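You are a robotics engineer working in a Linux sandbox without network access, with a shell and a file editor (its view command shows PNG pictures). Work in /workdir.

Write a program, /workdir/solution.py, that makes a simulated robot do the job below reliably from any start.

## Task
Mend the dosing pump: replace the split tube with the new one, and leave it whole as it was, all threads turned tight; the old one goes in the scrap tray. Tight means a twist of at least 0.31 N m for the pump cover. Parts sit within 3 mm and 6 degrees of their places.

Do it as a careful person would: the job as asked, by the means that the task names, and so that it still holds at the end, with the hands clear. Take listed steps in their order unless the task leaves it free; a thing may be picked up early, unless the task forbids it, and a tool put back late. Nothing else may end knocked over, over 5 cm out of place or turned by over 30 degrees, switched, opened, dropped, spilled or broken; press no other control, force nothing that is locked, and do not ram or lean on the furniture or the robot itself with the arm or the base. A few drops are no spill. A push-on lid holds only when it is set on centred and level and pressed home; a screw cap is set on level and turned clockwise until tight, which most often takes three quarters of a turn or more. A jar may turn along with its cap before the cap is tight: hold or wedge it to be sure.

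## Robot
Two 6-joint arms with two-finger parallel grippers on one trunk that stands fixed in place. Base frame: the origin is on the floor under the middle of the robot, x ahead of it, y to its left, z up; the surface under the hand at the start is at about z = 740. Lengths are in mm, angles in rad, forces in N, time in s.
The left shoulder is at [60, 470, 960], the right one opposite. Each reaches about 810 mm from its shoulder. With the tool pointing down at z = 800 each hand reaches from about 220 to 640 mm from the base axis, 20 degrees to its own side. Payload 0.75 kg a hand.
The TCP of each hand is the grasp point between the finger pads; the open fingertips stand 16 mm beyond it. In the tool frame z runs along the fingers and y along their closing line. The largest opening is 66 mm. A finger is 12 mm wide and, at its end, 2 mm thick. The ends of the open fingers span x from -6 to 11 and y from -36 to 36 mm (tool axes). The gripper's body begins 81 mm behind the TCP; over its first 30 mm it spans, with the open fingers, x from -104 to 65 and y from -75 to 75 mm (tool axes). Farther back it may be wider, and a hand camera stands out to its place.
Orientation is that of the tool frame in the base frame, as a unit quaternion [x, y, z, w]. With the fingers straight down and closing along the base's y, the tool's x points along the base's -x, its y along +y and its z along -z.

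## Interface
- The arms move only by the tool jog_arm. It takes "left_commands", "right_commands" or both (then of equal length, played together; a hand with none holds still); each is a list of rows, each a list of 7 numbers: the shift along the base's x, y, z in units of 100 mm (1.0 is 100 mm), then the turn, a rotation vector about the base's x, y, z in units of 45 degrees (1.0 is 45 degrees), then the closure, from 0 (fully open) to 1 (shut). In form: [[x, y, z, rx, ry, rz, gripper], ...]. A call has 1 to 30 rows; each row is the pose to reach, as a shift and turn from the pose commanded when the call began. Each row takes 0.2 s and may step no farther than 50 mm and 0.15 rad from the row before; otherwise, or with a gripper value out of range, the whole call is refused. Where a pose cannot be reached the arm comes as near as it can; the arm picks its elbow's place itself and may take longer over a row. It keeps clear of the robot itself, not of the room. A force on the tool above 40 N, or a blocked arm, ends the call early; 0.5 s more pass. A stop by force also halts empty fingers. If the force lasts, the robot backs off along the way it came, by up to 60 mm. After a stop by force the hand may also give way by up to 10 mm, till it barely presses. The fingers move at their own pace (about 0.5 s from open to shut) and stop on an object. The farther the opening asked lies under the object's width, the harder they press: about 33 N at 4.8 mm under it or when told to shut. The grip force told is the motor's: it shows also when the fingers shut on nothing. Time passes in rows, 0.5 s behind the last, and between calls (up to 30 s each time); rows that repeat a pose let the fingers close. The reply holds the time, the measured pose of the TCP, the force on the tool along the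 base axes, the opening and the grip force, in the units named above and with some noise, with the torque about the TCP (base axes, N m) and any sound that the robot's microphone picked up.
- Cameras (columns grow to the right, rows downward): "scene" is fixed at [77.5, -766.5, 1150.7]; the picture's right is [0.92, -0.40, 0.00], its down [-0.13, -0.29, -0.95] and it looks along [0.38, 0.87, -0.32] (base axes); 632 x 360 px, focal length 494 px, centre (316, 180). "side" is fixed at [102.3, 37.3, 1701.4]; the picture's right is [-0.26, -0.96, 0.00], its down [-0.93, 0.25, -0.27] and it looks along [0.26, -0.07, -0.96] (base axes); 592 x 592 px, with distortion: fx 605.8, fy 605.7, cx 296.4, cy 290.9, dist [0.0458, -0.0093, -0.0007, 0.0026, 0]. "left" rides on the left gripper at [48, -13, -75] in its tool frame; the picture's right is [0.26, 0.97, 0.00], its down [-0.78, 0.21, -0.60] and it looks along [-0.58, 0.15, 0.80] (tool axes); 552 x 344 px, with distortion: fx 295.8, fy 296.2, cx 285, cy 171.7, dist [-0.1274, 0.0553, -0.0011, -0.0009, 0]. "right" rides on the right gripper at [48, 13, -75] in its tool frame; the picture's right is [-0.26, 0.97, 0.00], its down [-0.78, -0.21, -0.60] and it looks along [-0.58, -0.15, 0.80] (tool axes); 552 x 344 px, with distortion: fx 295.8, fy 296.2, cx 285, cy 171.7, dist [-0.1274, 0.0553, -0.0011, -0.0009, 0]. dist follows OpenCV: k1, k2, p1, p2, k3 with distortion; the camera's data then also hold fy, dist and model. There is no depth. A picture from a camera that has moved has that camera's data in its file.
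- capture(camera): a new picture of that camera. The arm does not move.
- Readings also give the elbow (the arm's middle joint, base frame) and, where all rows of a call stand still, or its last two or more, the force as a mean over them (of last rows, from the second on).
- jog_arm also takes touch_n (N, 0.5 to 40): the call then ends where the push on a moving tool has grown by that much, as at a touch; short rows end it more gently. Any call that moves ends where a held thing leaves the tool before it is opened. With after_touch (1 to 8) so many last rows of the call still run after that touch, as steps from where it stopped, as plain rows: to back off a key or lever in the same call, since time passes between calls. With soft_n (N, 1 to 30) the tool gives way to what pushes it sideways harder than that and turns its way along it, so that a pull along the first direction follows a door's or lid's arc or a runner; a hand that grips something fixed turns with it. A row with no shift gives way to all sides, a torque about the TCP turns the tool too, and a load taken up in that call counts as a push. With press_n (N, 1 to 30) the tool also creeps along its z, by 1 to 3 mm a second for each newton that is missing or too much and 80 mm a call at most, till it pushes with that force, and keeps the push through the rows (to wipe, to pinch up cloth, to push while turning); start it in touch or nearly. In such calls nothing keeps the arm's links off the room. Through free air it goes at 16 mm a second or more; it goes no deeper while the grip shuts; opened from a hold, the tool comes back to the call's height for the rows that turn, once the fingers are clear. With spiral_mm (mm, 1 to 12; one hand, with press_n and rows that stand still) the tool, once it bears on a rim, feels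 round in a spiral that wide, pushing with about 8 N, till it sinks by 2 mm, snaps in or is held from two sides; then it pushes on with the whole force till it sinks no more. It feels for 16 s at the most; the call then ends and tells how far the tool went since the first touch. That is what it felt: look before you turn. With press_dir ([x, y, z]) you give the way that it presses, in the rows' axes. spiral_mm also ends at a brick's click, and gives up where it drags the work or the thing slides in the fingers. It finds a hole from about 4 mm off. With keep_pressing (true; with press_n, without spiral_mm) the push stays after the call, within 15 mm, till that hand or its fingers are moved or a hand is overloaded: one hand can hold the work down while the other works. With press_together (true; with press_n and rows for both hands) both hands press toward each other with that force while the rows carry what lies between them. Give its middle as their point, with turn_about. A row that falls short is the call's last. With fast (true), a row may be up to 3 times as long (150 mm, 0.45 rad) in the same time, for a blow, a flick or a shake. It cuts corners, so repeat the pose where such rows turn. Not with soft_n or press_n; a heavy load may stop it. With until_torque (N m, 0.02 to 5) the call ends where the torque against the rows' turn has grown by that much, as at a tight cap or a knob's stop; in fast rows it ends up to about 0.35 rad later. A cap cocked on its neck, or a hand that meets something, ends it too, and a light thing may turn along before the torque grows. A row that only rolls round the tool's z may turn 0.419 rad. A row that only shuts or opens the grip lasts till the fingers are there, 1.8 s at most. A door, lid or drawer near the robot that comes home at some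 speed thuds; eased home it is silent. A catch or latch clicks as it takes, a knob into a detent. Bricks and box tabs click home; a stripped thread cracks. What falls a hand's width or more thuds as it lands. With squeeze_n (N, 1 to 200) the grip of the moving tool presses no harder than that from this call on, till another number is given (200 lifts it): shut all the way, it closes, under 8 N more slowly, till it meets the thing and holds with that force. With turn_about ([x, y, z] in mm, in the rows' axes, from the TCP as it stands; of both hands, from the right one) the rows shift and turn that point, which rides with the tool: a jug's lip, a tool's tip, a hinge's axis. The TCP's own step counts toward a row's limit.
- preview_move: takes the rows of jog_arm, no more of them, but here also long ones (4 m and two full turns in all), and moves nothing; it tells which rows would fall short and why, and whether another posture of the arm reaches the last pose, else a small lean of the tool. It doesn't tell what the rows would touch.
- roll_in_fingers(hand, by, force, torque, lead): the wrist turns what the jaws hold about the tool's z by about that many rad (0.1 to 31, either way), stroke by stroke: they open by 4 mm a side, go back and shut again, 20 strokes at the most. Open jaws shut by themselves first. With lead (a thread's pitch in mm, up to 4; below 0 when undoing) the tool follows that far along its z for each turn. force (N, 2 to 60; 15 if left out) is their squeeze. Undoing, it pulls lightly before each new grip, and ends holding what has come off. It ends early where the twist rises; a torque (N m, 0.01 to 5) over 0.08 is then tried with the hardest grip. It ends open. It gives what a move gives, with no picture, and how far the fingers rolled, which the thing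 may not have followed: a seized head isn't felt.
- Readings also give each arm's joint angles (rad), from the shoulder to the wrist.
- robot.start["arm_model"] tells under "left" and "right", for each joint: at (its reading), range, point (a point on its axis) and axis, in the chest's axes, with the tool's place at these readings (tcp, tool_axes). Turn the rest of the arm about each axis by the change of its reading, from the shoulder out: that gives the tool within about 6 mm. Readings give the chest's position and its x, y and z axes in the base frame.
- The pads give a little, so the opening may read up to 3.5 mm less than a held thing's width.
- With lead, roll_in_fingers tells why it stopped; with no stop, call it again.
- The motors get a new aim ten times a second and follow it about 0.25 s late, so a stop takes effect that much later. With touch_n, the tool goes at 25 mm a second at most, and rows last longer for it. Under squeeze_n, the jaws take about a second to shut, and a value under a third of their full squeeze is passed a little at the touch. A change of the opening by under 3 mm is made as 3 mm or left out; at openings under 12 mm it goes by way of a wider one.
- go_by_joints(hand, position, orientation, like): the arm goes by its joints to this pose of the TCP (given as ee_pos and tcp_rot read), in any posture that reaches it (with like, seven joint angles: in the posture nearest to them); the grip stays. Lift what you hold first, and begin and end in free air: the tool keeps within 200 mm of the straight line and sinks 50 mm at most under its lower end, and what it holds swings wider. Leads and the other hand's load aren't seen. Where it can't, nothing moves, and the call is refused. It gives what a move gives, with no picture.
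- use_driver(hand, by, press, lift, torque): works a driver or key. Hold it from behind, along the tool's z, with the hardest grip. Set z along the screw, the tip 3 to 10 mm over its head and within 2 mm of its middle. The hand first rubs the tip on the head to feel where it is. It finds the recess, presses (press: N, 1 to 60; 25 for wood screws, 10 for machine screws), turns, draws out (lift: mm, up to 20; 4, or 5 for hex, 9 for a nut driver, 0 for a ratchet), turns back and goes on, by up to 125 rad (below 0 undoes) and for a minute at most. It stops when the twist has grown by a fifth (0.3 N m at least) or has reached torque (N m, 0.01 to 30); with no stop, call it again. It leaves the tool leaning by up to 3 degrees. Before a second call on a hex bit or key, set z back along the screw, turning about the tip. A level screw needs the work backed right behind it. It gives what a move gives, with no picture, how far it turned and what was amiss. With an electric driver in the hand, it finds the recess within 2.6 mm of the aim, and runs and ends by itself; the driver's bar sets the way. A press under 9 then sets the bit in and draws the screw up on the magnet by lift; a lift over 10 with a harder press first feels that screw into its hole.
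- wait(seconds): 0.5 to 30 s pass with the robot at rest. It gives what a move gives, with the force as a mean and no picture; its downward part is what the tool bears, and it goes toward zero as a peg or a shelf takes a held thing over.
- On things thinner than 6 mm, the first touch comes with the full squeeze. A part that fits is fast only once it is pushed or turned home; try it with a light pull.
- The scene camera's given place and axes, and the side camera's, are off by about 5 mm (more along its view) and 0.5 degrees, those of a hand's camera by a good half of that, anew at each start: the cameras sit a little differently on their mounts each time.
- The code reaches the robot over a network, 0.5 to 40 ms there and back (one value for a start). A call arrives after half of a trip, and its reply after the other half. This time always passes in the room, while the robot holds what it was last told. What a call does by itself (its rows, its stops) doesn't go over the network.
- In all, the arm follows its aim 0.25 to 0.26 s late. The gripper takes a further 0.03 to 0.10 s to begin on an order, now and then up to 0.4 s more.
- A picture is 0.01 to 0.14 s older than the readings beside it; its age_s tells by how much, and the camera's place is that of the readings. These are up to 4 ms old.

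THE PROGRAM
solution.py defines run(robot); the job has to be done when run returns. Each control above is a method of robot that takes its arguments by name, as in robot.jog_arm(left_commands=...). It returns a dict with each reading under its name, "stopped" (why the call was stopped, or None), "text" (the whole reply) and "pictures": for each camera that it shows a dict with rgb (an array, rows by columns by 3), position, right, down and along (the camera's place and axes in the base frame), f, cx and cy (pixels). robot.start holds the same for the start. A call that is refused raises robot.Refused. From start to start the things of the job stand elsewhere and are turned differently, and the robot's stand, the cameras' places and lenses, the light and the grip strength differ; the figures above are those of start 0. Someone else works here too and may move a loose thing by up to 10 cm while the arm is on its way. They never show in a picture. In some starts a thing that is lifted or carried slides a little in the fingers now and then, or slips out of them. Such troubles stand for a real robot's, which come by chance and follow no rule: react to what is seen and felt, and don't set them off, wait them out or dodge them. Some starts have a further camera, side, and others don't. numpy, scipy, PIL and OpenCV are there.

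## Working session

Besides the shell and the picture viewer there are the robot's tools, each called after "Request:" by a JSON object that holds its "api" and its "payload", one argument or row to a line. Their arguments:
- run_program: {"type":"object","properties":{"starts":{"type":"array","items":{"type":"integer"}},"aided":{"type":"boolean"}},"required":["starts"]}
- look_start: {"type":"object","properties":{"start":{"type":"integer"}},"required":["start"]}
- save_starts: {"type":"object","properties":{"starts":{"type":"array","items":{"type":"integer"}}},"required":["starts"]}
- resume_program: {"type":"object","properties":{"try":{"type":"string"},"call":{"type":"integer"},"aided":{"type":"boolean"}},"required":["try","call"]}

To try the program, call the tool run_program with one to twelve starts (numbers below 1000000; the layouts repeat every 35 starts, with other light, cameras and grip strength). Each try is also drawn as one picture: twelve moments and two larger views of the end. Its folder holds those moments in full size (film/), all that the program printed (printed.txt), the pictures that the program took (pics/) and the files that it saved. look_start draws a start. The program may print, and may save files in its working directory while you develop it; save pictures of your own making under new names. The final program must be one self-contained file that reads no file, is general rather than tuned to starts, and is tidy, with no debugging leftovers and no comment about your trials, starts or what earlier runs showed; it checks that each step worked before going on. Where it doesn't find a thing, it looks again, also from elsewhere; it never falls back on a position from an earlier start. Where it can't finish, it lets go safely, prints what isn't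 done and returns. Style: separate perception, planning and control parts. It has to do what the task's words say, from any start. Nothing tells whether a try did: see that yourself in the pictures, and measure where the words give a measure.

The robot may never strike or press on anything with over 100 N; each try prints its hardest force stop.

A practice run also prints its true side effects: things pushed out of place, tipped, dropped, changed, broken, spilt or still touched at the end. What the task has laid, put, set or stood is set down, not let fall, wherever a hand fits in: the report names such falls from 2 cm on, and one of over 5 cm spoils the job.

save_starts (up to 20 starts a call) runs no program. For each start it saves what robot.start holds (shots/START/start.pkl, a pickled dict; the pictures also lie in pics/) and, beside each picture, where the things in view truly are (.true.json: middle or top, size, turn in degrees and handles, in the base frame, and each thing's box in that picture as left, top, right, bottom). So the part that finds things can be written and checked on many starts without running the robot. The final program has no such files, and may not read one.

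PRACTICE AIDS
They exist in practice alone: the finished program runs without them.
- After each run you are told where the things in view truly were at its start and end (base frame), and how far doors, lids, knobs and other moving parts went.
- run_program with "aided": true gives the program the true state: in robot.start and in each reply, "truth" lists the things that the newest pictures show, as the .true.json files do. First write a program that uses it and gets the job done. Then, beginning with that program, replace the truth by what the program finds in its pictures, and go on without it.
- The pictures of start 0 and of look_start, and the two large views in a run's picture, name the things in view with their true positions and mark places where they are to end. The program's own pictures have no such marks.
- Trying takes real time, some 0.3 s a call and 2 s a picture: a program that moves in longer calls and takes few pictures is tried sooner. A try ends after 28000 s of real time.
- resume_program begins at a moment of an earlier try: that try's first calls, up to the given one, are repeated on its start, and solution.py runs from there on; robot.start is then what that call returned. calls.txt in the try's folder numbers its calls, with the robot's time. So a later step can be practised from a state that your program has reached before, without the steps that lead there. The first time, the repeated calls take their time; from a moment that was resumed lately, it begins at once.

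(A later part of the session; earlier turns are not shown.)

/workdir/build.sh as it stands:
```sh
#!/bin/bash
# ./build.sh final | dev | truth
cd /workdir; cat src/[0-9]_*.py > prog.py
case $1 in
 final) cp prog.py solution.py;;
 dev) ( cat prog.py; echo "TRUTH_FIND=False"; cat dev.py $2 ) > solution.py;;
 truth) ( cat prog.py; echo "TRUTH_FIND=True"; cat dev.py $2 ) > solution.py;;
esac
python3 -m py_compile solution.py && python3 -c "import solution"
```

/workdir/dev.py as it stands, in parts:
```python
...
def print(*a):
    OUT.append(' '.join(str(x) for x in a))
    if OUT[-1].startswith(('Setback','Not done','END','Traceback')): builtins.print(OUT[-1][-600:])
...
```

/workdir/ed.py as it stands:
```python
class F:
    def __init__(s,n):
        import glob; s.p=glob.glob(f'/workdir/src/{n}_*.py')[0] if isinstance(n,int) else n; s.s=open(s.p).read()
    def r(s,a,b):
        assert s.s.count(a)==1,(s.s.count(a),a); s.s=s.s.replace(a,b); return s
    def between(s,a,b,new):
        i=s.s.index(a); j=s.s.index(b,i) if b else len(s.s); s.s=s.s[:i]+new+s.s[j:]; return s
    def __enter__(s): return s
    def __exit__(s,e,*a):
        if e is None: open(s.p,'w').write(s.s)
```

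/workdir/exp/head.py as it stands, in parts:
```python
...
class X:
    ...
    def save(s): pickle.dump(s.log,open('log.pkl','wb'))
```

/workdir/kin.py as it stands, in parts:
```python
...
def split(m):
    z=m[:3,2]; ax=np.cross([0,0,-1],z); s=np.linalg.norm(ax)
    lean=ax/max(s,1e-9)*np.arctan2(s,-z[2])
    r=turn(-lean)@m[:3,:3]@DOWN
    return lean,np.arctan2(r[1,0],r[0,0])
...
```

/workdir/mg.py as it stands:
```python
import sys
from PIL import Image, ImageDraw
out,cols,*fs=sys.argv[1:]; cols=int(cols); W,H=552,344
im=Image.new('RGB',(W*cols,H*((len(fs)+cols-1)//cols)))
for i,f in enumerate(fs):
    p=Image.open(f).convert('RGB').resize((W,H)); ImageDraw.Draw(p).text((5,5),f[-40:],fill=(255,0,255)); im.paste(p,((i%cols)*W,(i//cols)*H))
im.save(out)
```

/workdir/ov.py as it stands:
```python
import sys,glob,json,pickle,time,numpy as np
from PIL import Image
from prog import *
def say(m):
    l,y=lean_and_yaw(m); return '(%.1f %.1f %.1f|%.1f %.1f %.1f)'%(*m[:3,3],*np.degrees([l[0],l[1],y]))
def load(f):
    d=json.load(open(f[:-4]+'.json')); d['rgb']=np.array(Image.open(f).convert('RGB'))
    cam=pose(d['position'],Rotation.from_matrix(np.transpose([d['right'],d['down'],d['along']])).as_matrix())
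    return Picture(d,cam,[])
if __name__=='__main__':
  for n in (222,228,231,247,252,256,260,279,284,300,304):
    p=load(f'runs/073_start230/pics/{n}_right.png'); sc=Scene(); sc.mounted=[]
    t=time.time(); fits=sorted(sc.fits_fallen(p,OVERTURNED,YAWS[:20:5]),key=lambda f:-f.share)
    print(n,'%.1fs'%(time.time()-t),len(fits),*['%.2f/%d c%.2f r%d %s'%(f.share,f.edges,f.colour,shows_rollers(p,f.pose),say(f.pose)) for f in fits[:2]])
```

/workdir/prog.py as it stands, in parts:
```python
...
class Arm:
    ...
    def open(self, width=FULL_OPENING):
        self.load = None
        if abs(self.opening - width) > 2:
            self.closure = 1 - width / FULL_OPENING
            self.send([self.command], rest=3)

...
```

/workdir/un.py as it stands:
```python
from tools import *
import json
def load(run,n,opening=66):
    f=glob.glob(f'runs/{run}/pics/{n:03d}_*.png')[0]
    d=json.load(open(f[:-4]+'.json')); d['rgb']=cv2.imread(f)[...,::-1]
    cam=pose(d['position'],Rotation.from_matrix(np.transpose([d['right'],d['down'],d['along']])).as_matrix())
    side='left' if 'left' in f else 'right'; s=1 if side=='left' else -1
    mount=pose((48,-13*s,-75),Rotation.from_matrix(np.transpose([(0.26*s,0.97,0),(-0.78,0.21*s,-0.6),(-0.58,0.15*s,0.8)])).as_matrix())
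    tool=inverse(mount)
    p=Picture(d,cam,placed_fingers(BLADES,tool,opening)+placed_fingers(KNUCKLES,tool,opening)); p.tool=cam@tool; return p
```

Request:
{"api": "run_program", "payload": {
  "starts": [251,256,257],
  "aided": true
}}

```text
start 251: the program ran to its end; ended at 503 s after 341 calls; force stops 0; side effects: none; picture: runs/088_start251/film.png
truly, at the start (base frame, mm): dosing pump middle [411.0, -16.0, 789.0], turned -107.0 degrees; new tube middle [399.0, 119.0, 760.0], turned -93.0 degrees; pump rotor middle [425.0, -20.0, 825.0], turned -107.0 degrees; pump cover middle [425.0, -20.0, 849.0], turned -107.0 degrees; split tube middle [399.0, -12.0, 822.0], turned -107.0 degrees; scrap tray top [438.0, -192.0, 749.0], turned -93.0 degrees; scrap tray middle [438.0, -192.0, 760.0], turned -93.0 degrees; service tray middle [456.0, -45.0, 748.0], turned -93.0 degrees; blue coupling middle [411.0, -441.0, 748.0], turned 0.0 degrees; red coupling middle [497.0, -431.0, 748.0], turned 0.0 degrees; detergent pack middle [614.0, -454.0, 822.0], turned -90.0 degrees; red coupling middle [368.0, -551.0, 748.0], turned 0.0 degrees
truly, at the end (base frame, mm): dosing pump middle [412.0, -17.0, 789.0], turned -109.0 degrees; new tube middle [403.0, -13.0, 822.0], turned -109.0 degrees; pump rotor middle [426.0, -22.0, 825.0], turned -110.0 degrees; pump cover middle [426.0, -22.0, 850.0], turned -108.0 degrees; split tube middle [440.0, -193.0, 764.0], turned -94.0 degrees; scrap tray top [438.0, -192.0, 749.0], turned -93.0 degrees; blue coupling middle [411.0, -441.0, 748.0], turned 0.0 degrees; scrap tray middle [438.0, -192.0, 760.0], turned -93.0 degrees; red coupling middle [497.0, -431.0, 748.0], turned 0.0 degrees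; red coupling middle [368.0, -551.0, 748.0], turned 0.0 degrees; black plug middle [325.0, -583.0, 748.0], turned 180.0 degrees; detergent pack middle [614.0, -454.0, 822.0], turned -90.0 degrees; blue coupling middle [454.0, -601.0, 748.0], turned 0.0 degrees; rinse aid pack middle [614.0, -555.0, 822.0], turned -90.0 degrees; service tray middle [457.0, -44.0, 748.0], turned -93.0 degrees; blue hose middle [412.0, -675.0, 744.0]
start_thread roll 2.77>2.83 wound 0.06 span 550
END 341 calls 503.2 s; cpu 31 new tubeT(-1 2 0|t0 y-0) rotorT(0 -0 0|t0 y-1)

start 256: the program ran to its end; ended at 479 s after 346 calls; force stops 0; side effects: none; picture: runs/088_start256/film.png
truly, at the start (base frame, mm): dosing pump middle [351.0, 2.0, 789.0], turned -86.0 degrees; new tube middle [324.0, 123.0, 760.0], turned -88.0 degrees; pump rotor middle [366.0, 4.0, 825.0], turned -86.0 degrees; pump cover middle [366.0, 4.0, 849.0], turned -86.0 degrees; split tube middle [339.0, 2.0, 822.0], turned -86.0 degrees; scrap tray top [391.0, -183.0, 749.0], turned -88.0 degrees; scrap tray middle [391.0, -183.0, 760.0], turned -88.0 degrees; service tray middle [396.0, -35.0, 748.0], turned -88.0 degrees; blue coupling middle [361.0, -391.0, 748.0], turned 0.0 degrees; red coupling middle [447.0, -381.0, 748.0], turned 0.0 degrees; detergent pack middle [564.0, -404.0, 822.0], turned -90.0 degrees; red coupling middle [318.0, -501.0, 748.0], turned 0.0 degrees; rinse aid pack middle [564.0, -505.0, 822.0], turned -90.0 degrees; black plug middle [275.0, -533.0, 748.0], turned 180.0 degrees; blue coupling middle [404.0, -551.0, 748.0], turned 0.0 degrees
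truly, at the end (base frame, mm): dosing pump middle [353.0, 5.0, 789.0], turned -84.0 degrees; new tube middle [342.0, 3.0, 822.0], turned -83.0 degrees; pump rotor middle [368.0, 7.0, 825.0], turned -80.0 degrees; pump cover middle [368.0, 7.0, 850.0], turned -82.0 degrees; split tube middle [393.0, -185.0, 764.0], turned -88.0 degrees; scrap tray top [392.0, -184.0, 749.0], turned -88.0 degrees; blue coupling middle [361.0, -391.0, 748.0], turned 0.0 degrees; red coupling middle [447.0, -381.0, 748.0], turned 0.0 degrees; red coupling middle [318.0, -501.0, 748.0], turned 0.0 degrees; scrap tray middle [392.0, -184.0, 760.0], turned -88.0 degrees; detergent pack middle [564.0, -404.0, 822.0], turned -90.0 degrees; black plug middle [275.0, -533.0, 748.0], turned 180.0 degrees; blue coupling middle [404.0, -551.0, 748.0], turned 0.0 degrees; rinse aid pack middle [564.0, -505.0, 822.0], turned -90.0 degrees; blue hose middle [362.0, -625.0, 744.0]; red hose middle [447.0, -615.0, 744.0]
start_thread roll -2.52>-2.08 wound 0.42 span 555
END 346 calls 478.6 s; cpu 25 new tubeT(0 1 0|t0 y1) rotorT(-0 0 0|t0 y4)

start 257: the program ran to its end; ended at 509 s after 354 calls; force stops 0; side effects: none; picture: runs/088_start257/film.png
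truly, at the start (base frame, mm): dosing pump middle [424.0, -17.0, 789.0], turned -104.0 degrees; new tube middle [399.0, 127.0, 760.0], turned -94.0 degrees; pump rotor middle [438.0, -21.0, 825.0], turned -104.0 degrees; pump cover middle [438.0, -21.0, 849.0], turned -104.0 degrees; split tube middle [412.0, -14.0, 822.0], turned -104.0 degrees; scrap tray top [432.0, -184.0, 749.0], turned -94.0 degrees; scrap tray middle [432.0, -184.0, 760.0], turned -94.0 degrees; service tray middle [454.0, -37.0, 748.0], turned -94.0 degrees; pump leaflet middle [735.0, 44.0, 873.0], turned -92.0 degrees; blue coupling middle [411.0, -441.0, 748.0], turned 0.0 degrees; red coupling middle [497.0, -431.0, 748.0], turned 0.0 degrees
truly, at the end (base frame, mm): dosing pump middle [425.0, -15.0, 789.0], turned -104.0 degrees; new tube middle [415.0, -13.0, 822.0], turned -105.0 degrees; pump rotor middle [440.0, -20.0, 825.0], turned -105.0 degrees; pump cover middle [440.0, -19.0, 850.0], turned -105.0 degrees; split tube middle [434.0, -182.0, 764.0], turned -94.0 degrees; scrap tray top [433.0, -183.0, 749.0], turned -94.0 degrees; blue coupling middle [411.0, -441.0, 748.0], turned 0.0 degrees; scrap tray middle [433.0, -183.0, 760.0], turned -94.0 degrees; red coupling middle [368.0, -551.0, 748.0], turned 0.0 degrees; red coupling middle [497.0, -431.0, 748.0], turned 0.0 degrees; black plug middle [325.0, -583.0, 748.0], turned 180.0 degrees; detergent pack middle [614.0, -454.0, 822.0], turned -90.0 degrees; blue coupling middle [454.0, -601.0, 748.0], turned 0.0 degrees; rinse aid pack middle [614.0, -555.0, 822.0], turned -90.0 degrees; blue hose middle [412.0, -675.0, 744.0]
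start_thread roll 2.68>2.80 wound 0.12 span 558
END 354 calls 509.3 s; cpu 23 new tubeT(1 2 0|t0 y-1) rotorT(1 1 0|t0 y-1)
```

```bash
cd /workdir && for s in 251 256 257; do echo == $s; grep -h "plan rotor\|plan cover\|spot\|Setback" runs/088_start$s/dev.txt | cut -c1-120; done
```

```text
== 251
   spot [ 399. -339.] room 68
   spot [ 342. -447.] room 52
   plan rotor right (0.0 0.0 37.0|-3.1 9.5 18.0)  [556]
   spot [ 342. -447.] room 52
   plan rotor right (0.0 0.0 37.0|-3.1 9.5 18.0)  [287, 567]
   plan rotor right (0.0 0.0 37.0|-3.1 9.5 18.0)  [287, 555]
   plan cover right (0.0 0.0 63.0|0.0 10.0 0.0)  [350, 555]
   plan cover right (0.0 0.0 63.0|0.0 10.0 0.0)  [350, 556]
== 256
   spot [312. 261.] room 75
   spot [303. 378.] room 62
   plan rotor left (0.0 0.0 37.0|-1.5 -4.8 162.0)  [557]
   spot [297. 372.] room 58
   plan rotor left (0.0 0.0 37.0|6.2 -19.0 -162.0)  [316, 503]
   plan rotor left (0.0 0.0 37.0|6.2 -19.0 -162.0)  [316, 504]
   plan cover left (0.0 0.0 63.0|-0.0 -10.0 180.0)  [305, 547]
   plan cover left (0.0 0.0 63.0|-0.0 -10.0 180.0)  [305, 548]
== 257
   spot [ 360. -333.] room 69
   spot [ 459. -330.] room 46
   plan rotor right (0.0 0.0 37.0|-4.6 14.3 18.0)  [565]
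   spot [ 459. -330.] room 46
   plan rotor right (0.0 0.0 37.0|-4.6 14.3 18.0)  [440, 558]
   plan rotor right (0.0 0.0 37.0|-4.6 14.3 18.0)  [440, 567]
   plan cover right (0.0 0.0 63.0|0.0 15.0 0.0)  [310, 563]
   plan cover right (0.0 0.0 63.0|0.0 15.0 0.0)  [310, 564]
```

```bash
cd /workdir && cat > ry.py <<'EOF'
import sys,glob
from ov import *
run=sys.argv[1]
for f in sorted(glob.glob(f'runs/{run}/pics/*_left.png')+glob.glob(f'runs/{run}/pics/*_right.png')):
    d=json.load(open(f[:-4]+'.json')); print(f.split('/')[-1][:5],'%d,%d,%d'%tuple(d['position']),'y%d'%np.degrees(np.arctan2(d['right'][1],d['right'][0])),end='; ')
EOF
python3 ry.py 087_start256
```

```text
000_l 268,145,1136 y104; 000_r 320,-181,1096 y75; 003_l 281,-12,1072 y104; 006_l 256,96,1052 y104; 010_r 243,-86,1052 y75; 012_r 178,-104,1076 y74; 014_r 229,-141,1078 y74; 018_l 185,114,1070 y104; 022_r 219,-342,1115 y74; 024_r 178,-260,1113 y75; 028_l 218,357,1113 y104; 030_l 181,275,1109 y104; 034_l 350,80,1007 y18; 040_l 353,50,967 y16; 057_l 326,64,1011 y36; 060_l 338,46,972 y34; 076_l 430,41,1019 y-50; 082_l 409,34,973 y-52; 095_l 329,39,973 y51; 103_l 298,319,911 y13; 114_l 215,353,1110 y104; 116_l 182,271,1111 y105; 120_l 365,-59,994 y179; 125_l 368,-39,943 y177; 140_l 359,-39,940 y179; 147_l 348,-51,932 y175; 155_l 305,325,893 y-167; 165_r 221,-141,1073 y75; 169_r 301,74,977 y-12; 173_r 272,53,988 y-10; 179_r 284,36,944 y-10; 186_r 368,-133,957 y-13; 197_r 356,-135,960 y-14; 204_l 280,70,973 y16; 209_l 270,196,915 y13; 212_l 271,172,869 y13; 218_l 283,47,951 y16; 221_l 282,44,943 y17; 223_l 284,35,928 y15; 228_l 282,45,907 y16; 230_l 282,45,907 y16; 234_l 282,45,908 y17; 240_l 283,69,975 y18; 245_l 388,-12,994 y-145; 251_l 271,390,935 y51; 255_l 275,384,890 y49; 268_l 387,-16,973 y-145; 270_l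 387,-21,960 y-148; 275_l 386,-21,947 y-148; 281_l 386,-20,947 y-148; 284_l 387,-21,927 y-148; 294_l 387,-26,922 y-149; 299_l 389,-26,990 y-148; 305_r 394,54,989 y-29; 309_r 389,55,991 y-23; 312_r 384,43,949 y-23; 319_r 381,46,925 y-20; 320_r 381,46,925 y-20; 322_r 383,46,925 y-22; 328_r 384,67,999 y-22; 329_r 384,67,999 y-22; 333_l 384,-50,1010 y-161; 336_l 318,208,924 y-167; 339_l 318,225,882 y-167; 349_l 384,-42,994 y-162; 352_l 387,-53,987 y-161; 357_l 382,-52,964 y-165; 360_l 382,-52,961 y-165; 366_l 382,-52,959 y-165; 368_l 381,-51,952 y-166; 375_l 345,-71,1021 y170; 378_r 323,-66,1010 y140; 383_r 333,-36,970 y142; 404_r 323,-57,1010 y143; 408_r 334,-38,971 y144; 418_r 375,54,945 y-13; 425_r 369,77,1010 y-11; 
```

```bash
cd /workdir && PYTHONPATH=. python3 - <<'EOF'
from ed import F
with F(3) as f:
    f.r("cost += half / 2","cost += half")
EOF
./build.sh final && awk 'length>120{print FILENAME": "FNR}' solution.py; python3 un.py; cp solution.py final_v9.py
```

```text
(no output)
```

Request:
{"api": "run_program", "payload": {
  "starts": [260,261,262,263,264,265,266,267,268,269,270,271]
}}

```text
start 260: the program ran to its end; ended at 501 s after 347 calls; force stops 0; side effects: none; picture: runs/089_start260/film.png
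truly, at the start (base frame, mm): dosing pump middle [501.0, -83.0, 789.0], turned -78.0 degrees; new tube middle [397.0, 53.0, 760.0], turned -90.0 degrees; pump rotor middle [515.0, -80.0, 825.0], turned -78.0 degrees; pump cover middle [515.0, -80.0, 849.0], turned -78.0 degrees; split tube middle [489.0, -85.0, 822.0], turned -78.0 degrees; scrap tray top [455.0, -255.0, 749.0], turned -90.0 degrees; scrap tray middle [455.0, -255.0, 760.0], turned -90.0 degrees; service tray middle [465.0, -107.0, 748.0], turned -90.0 degrees; blue coupling middle [411.0, -491.0, 748.0], turned 0.0 degrees; red coupling middle [497.0, -481.0, 748.0], turned 0.0 degrees; detergent pack middle [615.0, -504.0, 822.0], turned -90.0 degrees
truly, at the end (base frame, mm): dosing pump middle [503.0, -82.0, 789.0], turned -79.0 degrees; new tube middle [493.0, -84.0, 822.0], turned -79.0 degrees; pump rotor middle [517.0, -79.0, 825.0], turned -80.0 degrees; pump cover middle [517.0, -79.0, 850.0], turned -76.0 degrees; split tube middle [457.0, -255.0, 764.0], turned -91.0 degrees; scrap tray top [456.0, -254.0, 749.0], turned -90.0 degrees; scrap tray middle [456.0, -254.0, 760.0], turned -90.0 degrees; blue coupling middle [411.0, -491.0, 748.0], turned 0.0 degrees; red coupling middle [497.0, -481.0, 748.0], turned 0.0 degrees; red coupling middle [368.0, -601.0, 748.0], turned 0.0 degrees; black plug middle [325.0, -633.0, 748.0], turned -180.0 degrees; detergent pack middle [615.0, -504.0, 822.0], turned -90.0 degrees; service tray middle [466.0, -107.0, 748.0], turned -90.0 degrees
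Done: find the parts.
Done: take the cover off.
Done: take the rotor out.
Done: put the split tube in the scrap tray.
Done: fit the new tube.
Done: fit the rotor.
Done: screw the cover on tight.

start 261: the program ran to its end; ended at 493 s after 345 calls; force stops 0; side effects: none; picture: runs/089_start261/film.png
truly, at the start (base frame, mm): dosing pump middle [459.0, 162.0, 789.0], turned -97.0 degrees; new tube middle [385.0, 291.0, 760.0], turned -91.0 degrees; pump rotor middle [474.0, 160.0, 825.0], turned -97.0 degrees; pump cover middle [474.0, 160.0, 849.0], turned -97.0 degrees; split tube middle [447.0, 164.0, 822.0], turned -97.0 degrees; scrap tray top [435.0, -19.0, 749.0], turned -91.0 degrees; scrap tray middle [435.0, -19.0, 760.0], turned -91.0 degrees; service tray middle [449.0, 129.0, 748.0], turned -91.0 degrees; blue coupling middle [411.0, -291.0, 748.0], turned 0.0 degrees; red coupling middle [497.0, -281.0, 748.0], turned 0.0 degrees; detergent pack middle [614.0, -304.0, 822.0], turned -90.0 degrees; pump leaflet middle [736.0, 84.0, 873.0], turned -86.0 degrees; red coupling middle [368.0, -401.0, 748.0], turned 0.0 degrees
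truly, at the end (base frame, mm): dosing pump middle [461.0, 161.0, 789.0], turned -98.0 degrees; new tube middle [451.0, 163.0, 822.0], turned -98.0 degrees; pump rotor middle [476.0, 159.0, 825.0], turned -96.0 degrees; pump cover middle [476.0, 159.0, 850.0], turned -96.0 degrees; split tube middle [433.0, -18.0, 764.0], turned -91.0 degrees; scrap tray top [436.0, -20.0, 749.0], turned -91.0 degrees; red coupling middle [368.0, -401.0, 748.0], turned 0.0 degrees; black plug middle [325.0, -433.0, 748.0], turned 180.0 degrees; blue coupling middle [411.0, -291.0, 748.0], turned 0.0 degrees; blue coupling middle [454.0, -451.0, 748.0], turned 0.0 degrees; red coupling middle [497.0, -281.0, 748.0], turned 0.0 degrees; blue hose middle [412.0, -525.0, 744.0]; detergent pack middle [614.0, -304.0, 822.0], turned -90.0 degrees; rinse aid pack middle [614.0, -405.0, 822.0], turned -90.0 degrees; red hose middle [497.0, -515.0, 744.0]; service tray middle [450.0, 128.0, 748.0], turned -91.0 degrees
Done: find the parts.
Done: take the cover off.
Done: take the rotor out.
Done: put the split tube in the scrap tray.
Done: fit the new tube.
Done: fit the rotor.
Done: screw the cover on tight.

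start 262: the program ran to its end; ended at 484 s after 338 calls; force stops 0; side effects: none; picture: runs/089_start262/film.png
truly, at the start (base frame, mm): dosing pump middle [405.0, 26.0, 789.0], turned -73.0 degrees; new tube middle [376.0, 162.0, 760.0], turned -88.0 degrees; pump rotor middle [420.0, 31.0, 825.0], turned -73.0 degrees; pump cover middle [420.0, 31.0, 849.0], turned -73.0 degrees; split tube middle [394.0, 23.0, 822.0], turned -73.0 degrees; scrap tray top [443.0, -144.0, 749.0], turned -88.0 degrees; scrap tray middle [443.0, -144.0, 760.0], turned -88.0 degrees; service tray middle [449.0, 5.0, 748.0], turned -88.0 degrees
truly, at the end (base frame, mm): dosing pump middle [406.0, 25.0, 789.0], turned -72.0 degrees; new tube middle [396.0, 22.0, 822.0], turned -72.0 degrees; pump rotor middle [420.0, 30.0, 825.0], turned -71.0 degrees; pump cover middle [420.0, 30.0, 850.0], turned -70.0 degrees; split tube middle [446.0, -148.0, 764.0], turned -89.0 degrees; scrap tray top [444.0, -144.0, 749.0], turned -88.0 degrees; blue coupling middle [411.0, -441.0, 748.0], turned 0.0 degrees; red coupling middle [368.0, -551.0, 748.0], turned 0.0 degrees; red coupling middle [497.0, -431.0, 748.0], turned 0.0 degrees; black plug middle [325.0, -583.0, 748.0], turned 180.0 degrees; scrap tray middle [444.0, -144.0, 760.0], turned -88.0 degrees; detergent pack middle [614.0, -454.0, 822.0], turned -90.0 degrees; blue coupling middle [454.0, -601.0, 748.0], turned 0.0 degrees; rinse aid pack middle [614.0, -555.0, 822.0], turned -90.0 degrees
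Done: find the parts.
Done: take the cover off.
Done: take the rotor out.
Done: put the split tube in the scrap tray.
Done: fit the new tube.
Done: fit the rotor.
Done: screw the cover on tight.

start 263: the program ran to its end; ended at 507 s after 359 calls; force stops 0; side effects: none; picture: runs/089_start263/film.png
truly, at the start (base frame, mm): dosing pump middle [421.0, 28.0, 789.0], turned -70.0 degrees; new tube middle [393.0, 170.0, 760.0], turned -93.0 degrees; pump rotor middle [436.0, 33.0, 825.0], turned -70.0 degrees; pump cover middle [436.0, 33.0, 849.0], turned -70.0 degrees; split tube middle [410.0, 24.0, 822.0], turned -70.0 degrees; scrap tray top [432.0, -141.0, 749.0], turned -93.0 degrees; scrap tray middle [432.0, -141.0, 760.0], turned -93.0 degrees; service tray middle [451.0, 6.0, 748.0], turned -93.0 degrees; blue coupling middle [411.0, -391.0, 748.0], turned 0.0 degrees; red coupling middle [497.0, -381.0, 748.0], turned 0.0 degrees; detergent pack middle [615.0, -404.0, 822.0], turned -90.0 degrees
truly, at the end (base frame, mm): dosing pump middle [422.0, 28.0, 789.0], turned -70.0 degrees; new tube middle [412.0, 24.0, 822.0], turned -71.0 degrees; pump rotor middle [436.0, 33.0, 825.0], turned -67.0 degrees; pump cover middle [436.0, 33.0, 850.0], turned -73.0 degrees; split tube middle [430.0, -145.0, 764.0], turned -94.0 degrees; scrap tray top [433.0, -141.0, 749.0], turned -93.0 degrees; blue coupling middle [411.0, -391.0, 748.0], turned 0.0 degrees; red coupling middle [368.0, -501.0, 748.0], turned 0.0 degrees; black plug middle [325.0, -533.0, 748.0], turned -180.0 degrees; red coupling middle [497.0, -381.0, 748.0], turned 0.0 degrees; scrap tray middle [433.0, -141.0, 760.0], turned -93.0 degrees; blue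 coupling middle [454.0, -551.0, 748.0], turned 0.0 degrees; detergent pack middle [615.0, -404.0, 822.0], turned -90.0 degrees; rinse aid pack middle [615.0, -505.0, 822.0], turned -90.0 degrees; blue hose middle [412.0, -625.0, 744.0]; red hose middle [497.0, -615.0, 744.0]
Done: find the parts.
Done: take the cover off.
Done: take the rotor out.
Done: put the split tube in the scrap tray.
Done: fit the new tube.
Done: fit the rotor.
Done: screw the cover on tight.

start 264: the program ran to its end; ended at 493 s after 351 calls; force stops 0; side effects: none; picture: runs/089_start264/film.png
truly, at the start (base frame, mm): dosing pump middle [372.0, 53.0, 789.0], turned -91.0 degrees; new tube middle [350.0, 186.0, 760.0], turned -93.0 degrees; pump rotor middle [387.0, 52.0, 825.0], turned -91.0 degrees; pump cover middle [387.0, 52.0, 849.0], turned -91.0 degrees; split tube middle [360.0, 53.0, 822.0], turned -91.0 degrees; scrap tray top [389.0, -125.0, 749.0], turned -93.0 degrees; scrap tray middle [389.0, -125.0, 760.0], turned -93.0 degrees; service tray middle [408.0, 22.0, 748.0], turned -93.0 degrees; blue coupling middle [361.0, -391.0, 748.0], turned 0.0 degrees; red coupling middle [447.0, -381.0, 748.0], turned 0.0 degrees; detergent pack middle [565.0, -404.0, 822.0], turned -90.0 degrees; pump leaflet middle [685.0, 109.0, 873.0], turned -89.0 degrees; red coupling middle [318.0, -501.0, 748.0], turned 0.0 degrees
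truly, at the end (base frame, mm): dosing pump middle [373.0, 51.0, 789.0], turned -91.0 degrees; new tube middle [363.0, 51.0, 822.0], turned -90.0 degrees; pump rotor middle [388.0, 51.0, 825.0], turned -87.0 degrees; pump cover middle [388.0, 51.0, 850.0], turned -91.0 degrees; split tube middle [390.0, -132.0, 764.0], turned -95.0 degrees; scrap tray top [389.0, -126.0, 749.0], turned -93.0 degrees; blue coupling middle [361.0, -391.0, 748.0], turned 0.0 degrees; red coupling middle [447.0, -381.0, 748.0], turned 0.0 degrees; red coupling middle [318.0, -501.0, 748.0], turned 0.0 degrees; detergent pack middle [565.0, -404.0, 822.0], turned -90.0 degrees; black plug middle [275.0, -533.0, 748.0], turned -180.0 degrees; blue coupling middle [404.0, -551.0, 748.0], turned 0.0 degrees; rinse aid pack middle [565.0, -505.0, 822.0], turned -90.0 degrees; scrap tray middle [389.0, -126.0, 760.0], turned -93.0 degrees; blue hose middle [362.0, -625.0, 744.0]; red hose middle [447.0, -615.0, 744.0]
Done: find the parts.
Done: take the cover off.
Done: take the rotor out.
Done: put the split tube in the scrap tray.
Done: fit the new tube.
Done: fit the rotor.
Done: screw the cover on tight.

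start 265: the program ran to its end; ended at 529 s after 355 calls; force stops 0; side effects: none; picture: runs/089_start265/film.png
truly, at the start (base frame, mm): dosing pump middle [369.0, -96.0, 789.0], turned -95.0 degrees; new tube middle [343.0, 39.0, 760.0], turned -92.0 degrees; pump rotor middle [384.0, -97.0, 825.0], turned -95.0 degrees; pump cover middle [384.0, -97.0, 849.0], turned -95.0 degrees; split tube middle [357.0, -95.0, 822.0], turned -95.0 degrees; scrap tray top [387.0, -271.0, 749.0], turned -92.0 degrees; scrap tray middle [387.0, -271.0, 760.0], turned -92.0 degrees; service tray middle [403.0, -124.0, 748.0], turned -92.0 degrees; blue coupling middle [361.0, -491.0, 748.0], turned 0.0 degrees; red coupling middle [447.0, -481.0, 748.0], turned 0.0 degrees; detergent pack middle [564.0, -505.0, 822.0], turned -90.0 degrees
truly, at the end (base frame, mm): dosing pump middle [371.0, -98.0, 789.0], turned -97.0 degrees; new tube middle [360.0, -97.0, 822.0], turned -97.0 degrees; pump rotor middle [385.0, -100.0, 825.0], turned -97.0 degrees; pump cover middle [386.0, -100.0, 850.0], turned -98.0 degrees; split tube middle [387.0, -275.0, 764.0], turned -93.0 degrees; scrap tray top [388.0, -271.0, 749.0], turned -92.0 degrees; scrap tray middle [388.0, -271.0, 760.0], turned -92.0 degrees; blue coupling middle [361.0, -491.0, 748.0], turned 0.0 degrees; red coupling middle [447.0, -481.0, 748.0], turned 0.0 degrees; service tray middle [404.0, -124.0, 748.0], turned -92.0 degrees; detergent pack middle [564.0, -505.0, 822.0], turned -90.0 degrees; red coupling middle [318.0, -601.0, 748.0], turned 0.0 degrees; black plug middle [275.0, -633.0, 748.0], turned 180.0 degrees; rinse aid pack middle [564.0, -606.0, 822.0], turned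 -90.0 degrees; blue coupling middle [404.0, -651.0, 748.0], turned 0.0 degrees
Done: find the parts.
Done: take the cover off.
Done: take the rotor out.
Done: put the split tube in the scrap tray.
Done: fit the new tube.
Done: fit the rotor.
Done: screw the cover on tight.

start 266: the program ran to its end; ended at 895 s after 629 calls; force stops 0; side effects: none; picture: runs/089_start266/film.png
truly, at the start (base frame, mm): dosing pump middle [387.0, 2.0, 789.0], turned -84.0 degrees; new tube middle [345.0, 160.0, 760.0], turned -92.0 degrees; pump rotor middle [402.0, 4.0, 825.0], turned -84.0 degrees; pump cover middle [402.0, 4.0, 849.0], turned -84.0 degrees; split tube middle [375.0, 1.0, 822.0], turned -84.0 degrees; scrap tray top [390.0, -150.0, 749.0], turned -92.0 degrees; scrap tray middle [390.0, -150.0, 760.0], turned -92.0 degrees; service tray middle [406.0, -2.0, 748.0], turned -92.0 degrees; blue coupling middle [361.0, -391.0, 748.0], turned 0.0 degrees; red coupling middle [447.0, -381.0, 748.0], turned 0.0 degrees; detergent pack middle [565.0, -404.0, 822.0], turned -90.0 degrees
truly, at the end (base frame, mm): dosing pump middle [389.0, 3.0, 789.0], turned -83.0 degrees; new tube middle [379.0, 2.0, 822.0], turned -83.0 degrees; pump rotor middle [404.0, 5.0, 825.0], turned -83.0 degrees; pump cover middle [404.0, 5.0, 850.0], turned -83.0 degrees; split tube middle [393.0, -152.0, 764.0], turned -93.0 degrees; scrap tray top [390.0, -151.0, 749.0], turned -92.0 degrees; blue coupling middle [361.0, -391.0, 748.0], turned 0.0 degrees; red coupling middle [447.0, -381.0, 748.0], turned 0.0 degrees; red coupling middle [318.0, -501.0, 748.0], turned 0.0 degrees; detergent pack middle [565.0, -404.0, 822.0], turned -90.0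 degrees; black plug middle [275.0, -533.0, 748.0], turned -180.0 degrees; scrap tray middle [390.0, -151.0, 760.0], turned -92.0 degrees; blue coupling middle [404.0, -551.0, 748.0], turned 0.0 degrees; rinse aid pack middle [565.0, -505.0, 822.0], turned -90.0 degrees; blue hose middle [362.0, -625.0, 744.0]; red hose middle [447.0, -615.0, 744.0]
Done: find the parts.
Done: take the cover off.
Done: take the rotor out.
Done: put the split tube in the scrap tray.
Done: fit the new tube.
Done: fit the rotor.
Setback: the pump does not stay in view.
Done: screw the cover on tight.

start 267: the program ran to its end; ended at 529 s after 375 calls; force stops 0; side effects: none; picture: runs/089_start267/film.png
truly, at the start (base frame, mm): dosing pump middle [368.0, 13.0, 789.0], turned -81.0 degrees; new tube middle [431.0, 155.0, 760.0], turned -77.0 degrees; pump rotor middle [383.0, 16.0, 825.0], turned -81.0 degrees; pump cover middle [383.0, 16.0, 849.0], turned -81.0 degrees; split tube middle [356.0, 11.0, 822.0], turned -81.0 degrees; scrap tray top [404.0, -166.0, 749.0], turned -86.0 degrees; service tray middle [405.0, -17.0, 748.0], turned -86.0 degrees; scrap tray middle [404.0, -166.0, 760.0], turned -86.0 degrees; pump leaflet middle [709.0, 17.0, 873.0], turned -90.0 degrees; blue coupling middle [361.0, -391.0, 748.0], turned 0.0 degrees; red coupling middle [447.0, -381.0, 748.0], turned 0.0 degrees; detergent pack middle [564.0, -404.0, 822.0], turned -90.0 degrees
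truly, at the end (base frame, mm): dosing pump middle [370.0, 11.0, 789.0], turned -82.0 degrees; new tube middle [359.0, 9.0, 822.0], turned -81.0 degrees; pump rotor middle [385.0, 13.0, 825.0], turned -81.0 degrees; pump cover middle [385.0, 13.0, 850.0], turned -80.0 degrees; split tube middle [405.0, -170.0, 764.0], turned -87.0 degrees; scrap tray top [406.0, -167.0, 749.0], turned -86.0 degrees; blue coupling middle [361.0, -391.0, 748.0], turned 0.0 degrees; red coupling middle [447.0, -381.0, 748.0], turned 0.0 degrees; red coupling middle [318.0, -501.0, 748.0], turned 0.0 degrees; black plug middle [275.0, -533.0, 748.0], turned 180.0 degrees; detergent pack middle [564.0, -404.0, 822.0], turned -90.0 degrees; scrap tray middle [406.0, -167.0, 760.0], turned -86.0 degrees; blue coupling middle [404.0, -551.0, 748.0], turned 0.0 degrees; rinse aid pack middle [564.0, -505.0, 822.0], turned -90.0 degrees; blue hose middle [362.0, -625.0, 744.0]; red hose middle [447.0, -615.0, 744.0]
Done: find the parts.
Done: take the cover off.
Done: take the rotor out.
Done: put the split tube in the scrap tray.
Done: fit the new tube.
Done: fit the rotor.
Done: screw the cover on tight.

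start 268: the program ran to its end; ended at 851 s after 579 calls; force stops 0; side effects: none; picture: runs/089_start268/film.png
truly, at the start (base frame, mm): dosing pump middle [452.0, -26.0, 789.0], turned -87.0 degrees; new tube middle [388.0, 139.0, 760.0], turned 82.0 degrees; pump rotor middle [467.0, -25.0, 825.0], turned -87.0 degrees; pump cover middle [467.0, -25.0, 849.0], turned -87.0 degrees; split tube middle [440.0, -27.0, 822.0], turned -87.0 degrees; scrap tray top [390.0, -187.0, 749.0], turned -91.0 degrees; service tray middle [403.0, -40.0, 748.0], turned -91.0 degrees; scrap tray middle [390.0, -187.0, 760.0], turned -91.0 degrees; blue coupling middle [361.0, -391.0, 748.0], turned 0.0 degrees; red coupling middle [447.0, -381.0, 748.0], turned 0.0 degrees; pump leaflet middle [684.0, -1.0, 873.0], turned -85.0 degrees; detergent pack middle [564.0, -404.0, 822.0], turned -90.0 degrees
truly, at the end (base frame, mm): dosing pump middle [458.0, -23.0, 789.0], turned -87.0 degrees; new tube middle [448.0, -24.0, 822.0], turned -87.0 degrees; pump rotor middle [473.0, -22.0, 825.0], turned -87.0 degrees; pump cover middle [473.0, -22.0, 850.0], turned -85.0 degrees; split tube middle [393.0, -188.0, 764.0], turned -92.0 degrees; scrap tray top [393.0, -185.0, 749.0], turned -91.0 degrees; blue coupling middle [361.0, -391.0, 748.0], turned 0.0 degrees; red coupling middle [318.0, -501.0, 748.0], turned 0.0 degrees; red coupling middle [447.0, -381.0, 748.0], turned 0.0 degrees; black plug middle [275.0, -533.0, 748.0], turned 180.0 degrees; scrap tray middle [393.0, -185.0, 760.0], turned -91.0 degrees; detergent pack middle [564.0, -404.0, 822.0], turned -90.0 degrees; blue coupling middle [404.0, -551.0, 748.0], turned 0.0 degrees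; rinse aid pack middle [564.0, -505.0, 822.0], turned -90.0 degrees; blue hose middle [362.0, -625.0, 744.0]; red hose middle [447.0, -615.0, 744.0]
Done: find the parts.
Done: take the cover off.
Done: take the rotor out.
Done: put the split tube in the scrap tray.
Done: fit the new tube.
Done: fit the rotor.
Done: screw the cover on tight.

start 269: the program ran to its end; ended at 504 s after 337 calls; force stops 0; side effects: none; picture: runs/089_start269/film.png
truly, at the start (base frame, mm): dosing pump middle [394.0, 79.0, 789.0], turned -97.0 degrees; new tube middle [446.0, 244.0, 760.0], turned 63.0 degrees; pump rotor middle [409.0, 77.0, 825.0], turned -97.0 degrees; pump cover middle [409.0, 77.0, 849.0], turned -97.0 degrees; split tube middle [382.0, 80.0, 822.0], turned -97.0 degrees; scrap tray top [410.0, -72.0, 749.0], turned -91.0 degrees; scrap tray middle [410.0, -72.0, 760.0], turned -91.0 degrees; service tray middle [422.0, 76.0, 748.0], turned -91.0 degrees; blue coupling middle [361.0, -341.0, 748.0], turned 0.0 degrees; red coupling middle [447.0, -331.0, 748.0], turned 0.0 degrees; detergent pack middle [564.0, -355.0, 822.0], turned -90.0 degrees; pump leaflet middle [703.0, 124.0, 873.0], turned -93.0 degrees
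truly, at the end (base frame, mm): dosing pump middle [395.0, 78.0, 789.0], turned -97.0 degrees; new tube middle [385.0, 80.0, 822.0], turned -98.0 degrees; pump rotor middle [410.0, 76.0, 825.0], turned -97.0 degrees; pump cover middle [410.0, 76.0, 850.0], turned -95.0 degrees; split tube middle [407.0, -73.0, 764.0], turned -91.0 degrees; scrap tray top [411.0, -72.0, 749.0], turned -91.0 degrees; blue coupling middle [361.0, -341.0, 748.0], turned 0.0 degrees; red coupling middle [318.0, -451.0, 748.0], turned 0.0 degrees; black plug middle [275.0, -483.0, 748.0], turned 180.0 degrees; red coupling middle [447.0, -331.0, 748.0], turned 0.0 degrees; blue coupling middle [404.0, -501.0, 748.0], turned 0.0 degrees; detergent pack middle [564.0, -355.0, 822.0], turned -90.0 degrees; rinse aid pack middle [564.0, -456.0, 822.0], turned -90.0 degrees; blue hose middle [362.0, -575.0, 744.0]; red hose middle [447.0, -565.0, 744.0]; service tray middle [423.0, 75.0, 748.0], turned -91.0 degrees
Done: find the parts.
Done: take the cover off.
Done: take the rotor out.
Done: put the split tube in the scrap tray.
Done: fit the new tube.
Done: fit the rotor.
Done: screw the cover on tight.

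start 270: the program ran to its end; ended at 504 s after 349 calls; force stops 0; side effects: none; picture: runs/089_start270/film.png
truly, at the start (base frame, mm): dosing pump middle [392.0, -18.0, 789.0], turned -99.0 degrees; new tube middle [337.0, 109.0, 760.0], turned -88.0 degrees; pump rotor middle [407.0, -21.0, 825.0], turned -99.0 degrees; pump cover middle [407.0, -21.0, 849.0], turned -99.0 degrees; split tube middle [380.0, -16.0, 822.0], turned -99.0 degrees; scrap tray top [406.0, -197.0, 749.0], turned -88.0 degrees; service tray middle [411.0, -49.0, 748.0], turned -88.0 degrees; scrap tray middle [406.0, -197.0, 760.0], turned -88.0 degrees; blue coupling middle [361.0, -391.0, 748.0], turned 0.0 degrees; red coupling middle [447.0, -381.0, 748.0], turned 0.0 degrees; pump leaflet middle [720.0, -34.0, 873.0], turned -89.0 degrees; detergent pack middle [564.0, -404.0, 822.0], turned -90.0 degrees
truly, at the end (base frame, mm): dosing pump middle [394.0, -19.0, 789.0], turned -100.0 degrees; new tube middle [382.0, -18.0, 822.0], turned -99.0 degrees; pump rotor middle [409.0, -22.0, 825.0], turned -100.0 degrees; pump cover middle [409.0, -22.0, 850.0], turned -95.0 degrees; split tube middle [407.0, -197.0, 764.0], turned -88.0 degrees; scrap tray top [407.0, -196.0, 749.0], turned -88.0 degrees; blue coupling middle [361.0, -391.0, 748.0], turned 0.0 degrees; red coupling middle [447.0, -381.0, 748.0], turned 0.0 degrees; red coupling middle [318.0, -501.0, 748.0], turned 0.0 degrees; scrap tray middle [407.0, -196.0, 760.0], turned -88.0 degrees; detergent pack middle [564.0, -404.0, 822.0], turned -90.0 degrees; black plug middle [275.0, -533.0, 748.0], turned 180.0 degrees; blue coupling middle [404.0, -551.0, 748.0], turned 0.0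 degrees; rinse aid pack middle [564.0, -505.0, 822.0], turned -90.0 degrees; blue hose middle [362.0, -625.0, 744.0]; red hose middle [447.0, -615.0, 744.0]
Done: find the parts.
Done: take the cover off.
Done: take the rotor out.
Done: put the split tube in the scrap tray.
Done: fit the new tube.
Done: fit the rotor.
Done: screw the cover on tight.

start 271: the program ran to its end; ended at 606 s after 422 calls; force stops 0; side effects: none; picture: runs/089_start271/film.png
truly, at the start (base frame, mm): dosing pump middle [369.0, 68.0, 789.0], turned -79.0 degrees; new tube middle [353.0, 235.0, 760.0], turned -87.0 degrees; pump rotor middle [384.0, 71.0, 825.0], turned -79.0 degrees; pump cover middle [384.0, 71.0, 849.0], turned -79.0 degrees; split tube middle [357.0, 66.0, 822.0], turned -79.0 degrees; scrap tray top [400.0, -92.0, 749.0], turned -87.0 degrees; service tray middle [402.0, 56.0, 748.0], turned -87.0 degrees; scrap tray middle [400.0, -92.0, 760.0], turned -87.0 degrees; pump leaflet middle [691.0, 158.0, 873.0], turned -85.0 degrees; blue coupling middle [361.0, -341.0, 748.0], turned 0.0 degrees
truly, at the end (base frame, mm): dosing pump middle [371.0, 67.0, 789.0], turned -79.0 degrees; new tube middle [361.0, 65.0, 822.0], turned -79.0 degrees; pump rotor middle [386.0, 70.0, 825.0], turned -77.0 degrees; pump cover middle [386.0, 70.0, 850.0], turned -77.0 degrees; split tube middle [402.0, -97.0, 764.0], turned -88.0 degrees; scrap tray top [402.0, -94.0, 749.0], turned -87.0 degrees; blue coupling middle [361.0, -341.0, 748.0], turned 0.0 degrees; red coupling middle [318.0, -451.0, 748.0], turned 0.0 degrees; black plug middle [275.0, -483.0, 748.0], turned 180.0 degrees; red coupling middle [447.0, -331.0, 748.0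], turned 0.0 degrees; blue coupling middle [404.0, -501.0, 748.0], turned 0.0 degrees; detergent pack middle [564.0, -355.0, 822.0], turned -90.0 degrees; rinse aid pack middle [564.0, -456.0, 822.0], turned -90.0 degrees; blue hose middle [362.0, -575.0, 744.0]; red hose middle [447.0, -565.0, 744.0]; scrap tray middle [402.0, -94.0, 760.0], turned -87.0 degrees
Done: find the parts.
Setback: the pump does not stay in view.
Setback: the pump does not stay in view.
Done: take the cover off.
Done: take the rotor out.
Done: put the split tube in the scrap tray.
Done: fit the new tube.
Done: fit the rotor.
Done: screw the cover on tight.
```

```bash
cd /workdir && python3 ry.py 089_start271 | cut -c1-1500; echo; python3 mg.py v/m.png 4 $(ls runs/089_start271/pics/*.png | awk -F/ '{split($4,a,"_"); if (a[1]>=55 && a[1]<=110) print}' | head -12); python3 -c "
from PIL import Image; i=Image.open('v/m.png'); i.resize((1400,int(i.height*1400/i.width))).save('v/m.png')"
```

```text
000_l 300,217,1080 y104; 000_r 226,-75,1131 y75; 003_r 279,13,1072 y75; 006_r 267,-19,1052 y75; 010_l 271,150,1052 y104; 014_r 278,10,1071 y75; 016_r 238,-62,1074 y75; 020_l 182,218,1058 y105; 024_r 231,-255,1112 y75; 026_r 191,-176,1112 y75; 030_l 244,436,1105 y104; 032_l 200,352,1105 y105; 036_l 349,153,989 y25; 041_l 364,119,966 y26; 061_l 339,132,1014 y44; 065_l 352,111,970 y43; 081_l 446,122,1013 y-42; 083_l 481,144,1095 y-42; 086_l 446,124,1000 y-42; 089_l 479,147,1101 y-43; 092_l 444,127,1009 y-42; 094_l 476,149,1101 y-42; 097_l 443,126,1009 y-43; 099_l 476,148,1100 y-42; 104_r 232,-274,1113 y74; 106_r 192,-192,1112 y74; 110_l 228,419,1118 y105; 112_l 185,343,1118 y105; 115_l 443,127,1009 y-42; 117_l 476,147,1099 y-43; 119_l 444,126,1011 y-42; 122_l 477,147,1098 y-43; 124_l 443,128,1010 y-42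; 126_l 478,148,1100 y-42; 129_l 444,126,1006 y-42; 132_l 475,146,1102 y-43; 137_r 231,-273,1114 y75; 139_r 191,-192,1112 y75; 142_l 228,419,1113 y104; 144_l 185,342,1114 y105; 147_l 442,127,1006 y-42; 152_l 420,111,970 y-42; 163_l 343,100,967 y61; 170_l 294,416,904 y15; 180_l 229,418,1117 y104; 182_l 187,343,1119 y104; 186_l 381,149,982 y8; 189_l 378,125,941 y9; 199_l 366,123,938 y8; 206_l 402,386,899 y16; 216_r 237,-57,1073 y74; 220_r 324,101,984 y-2; 223_r 324,96,939 y0; 233_r 380,-70,969 y-13; 243_r 372,-79,969 y-12; 250_l 291,132,972 y26; 254_l 279,325,920 y19; 257_l 283,357,1015 y18; 261_l 294,309,909 y18; 264_l 297,285,870 y19; 274_l 296,105,951 y26; 277_l 295,105,941 y27; 28
```

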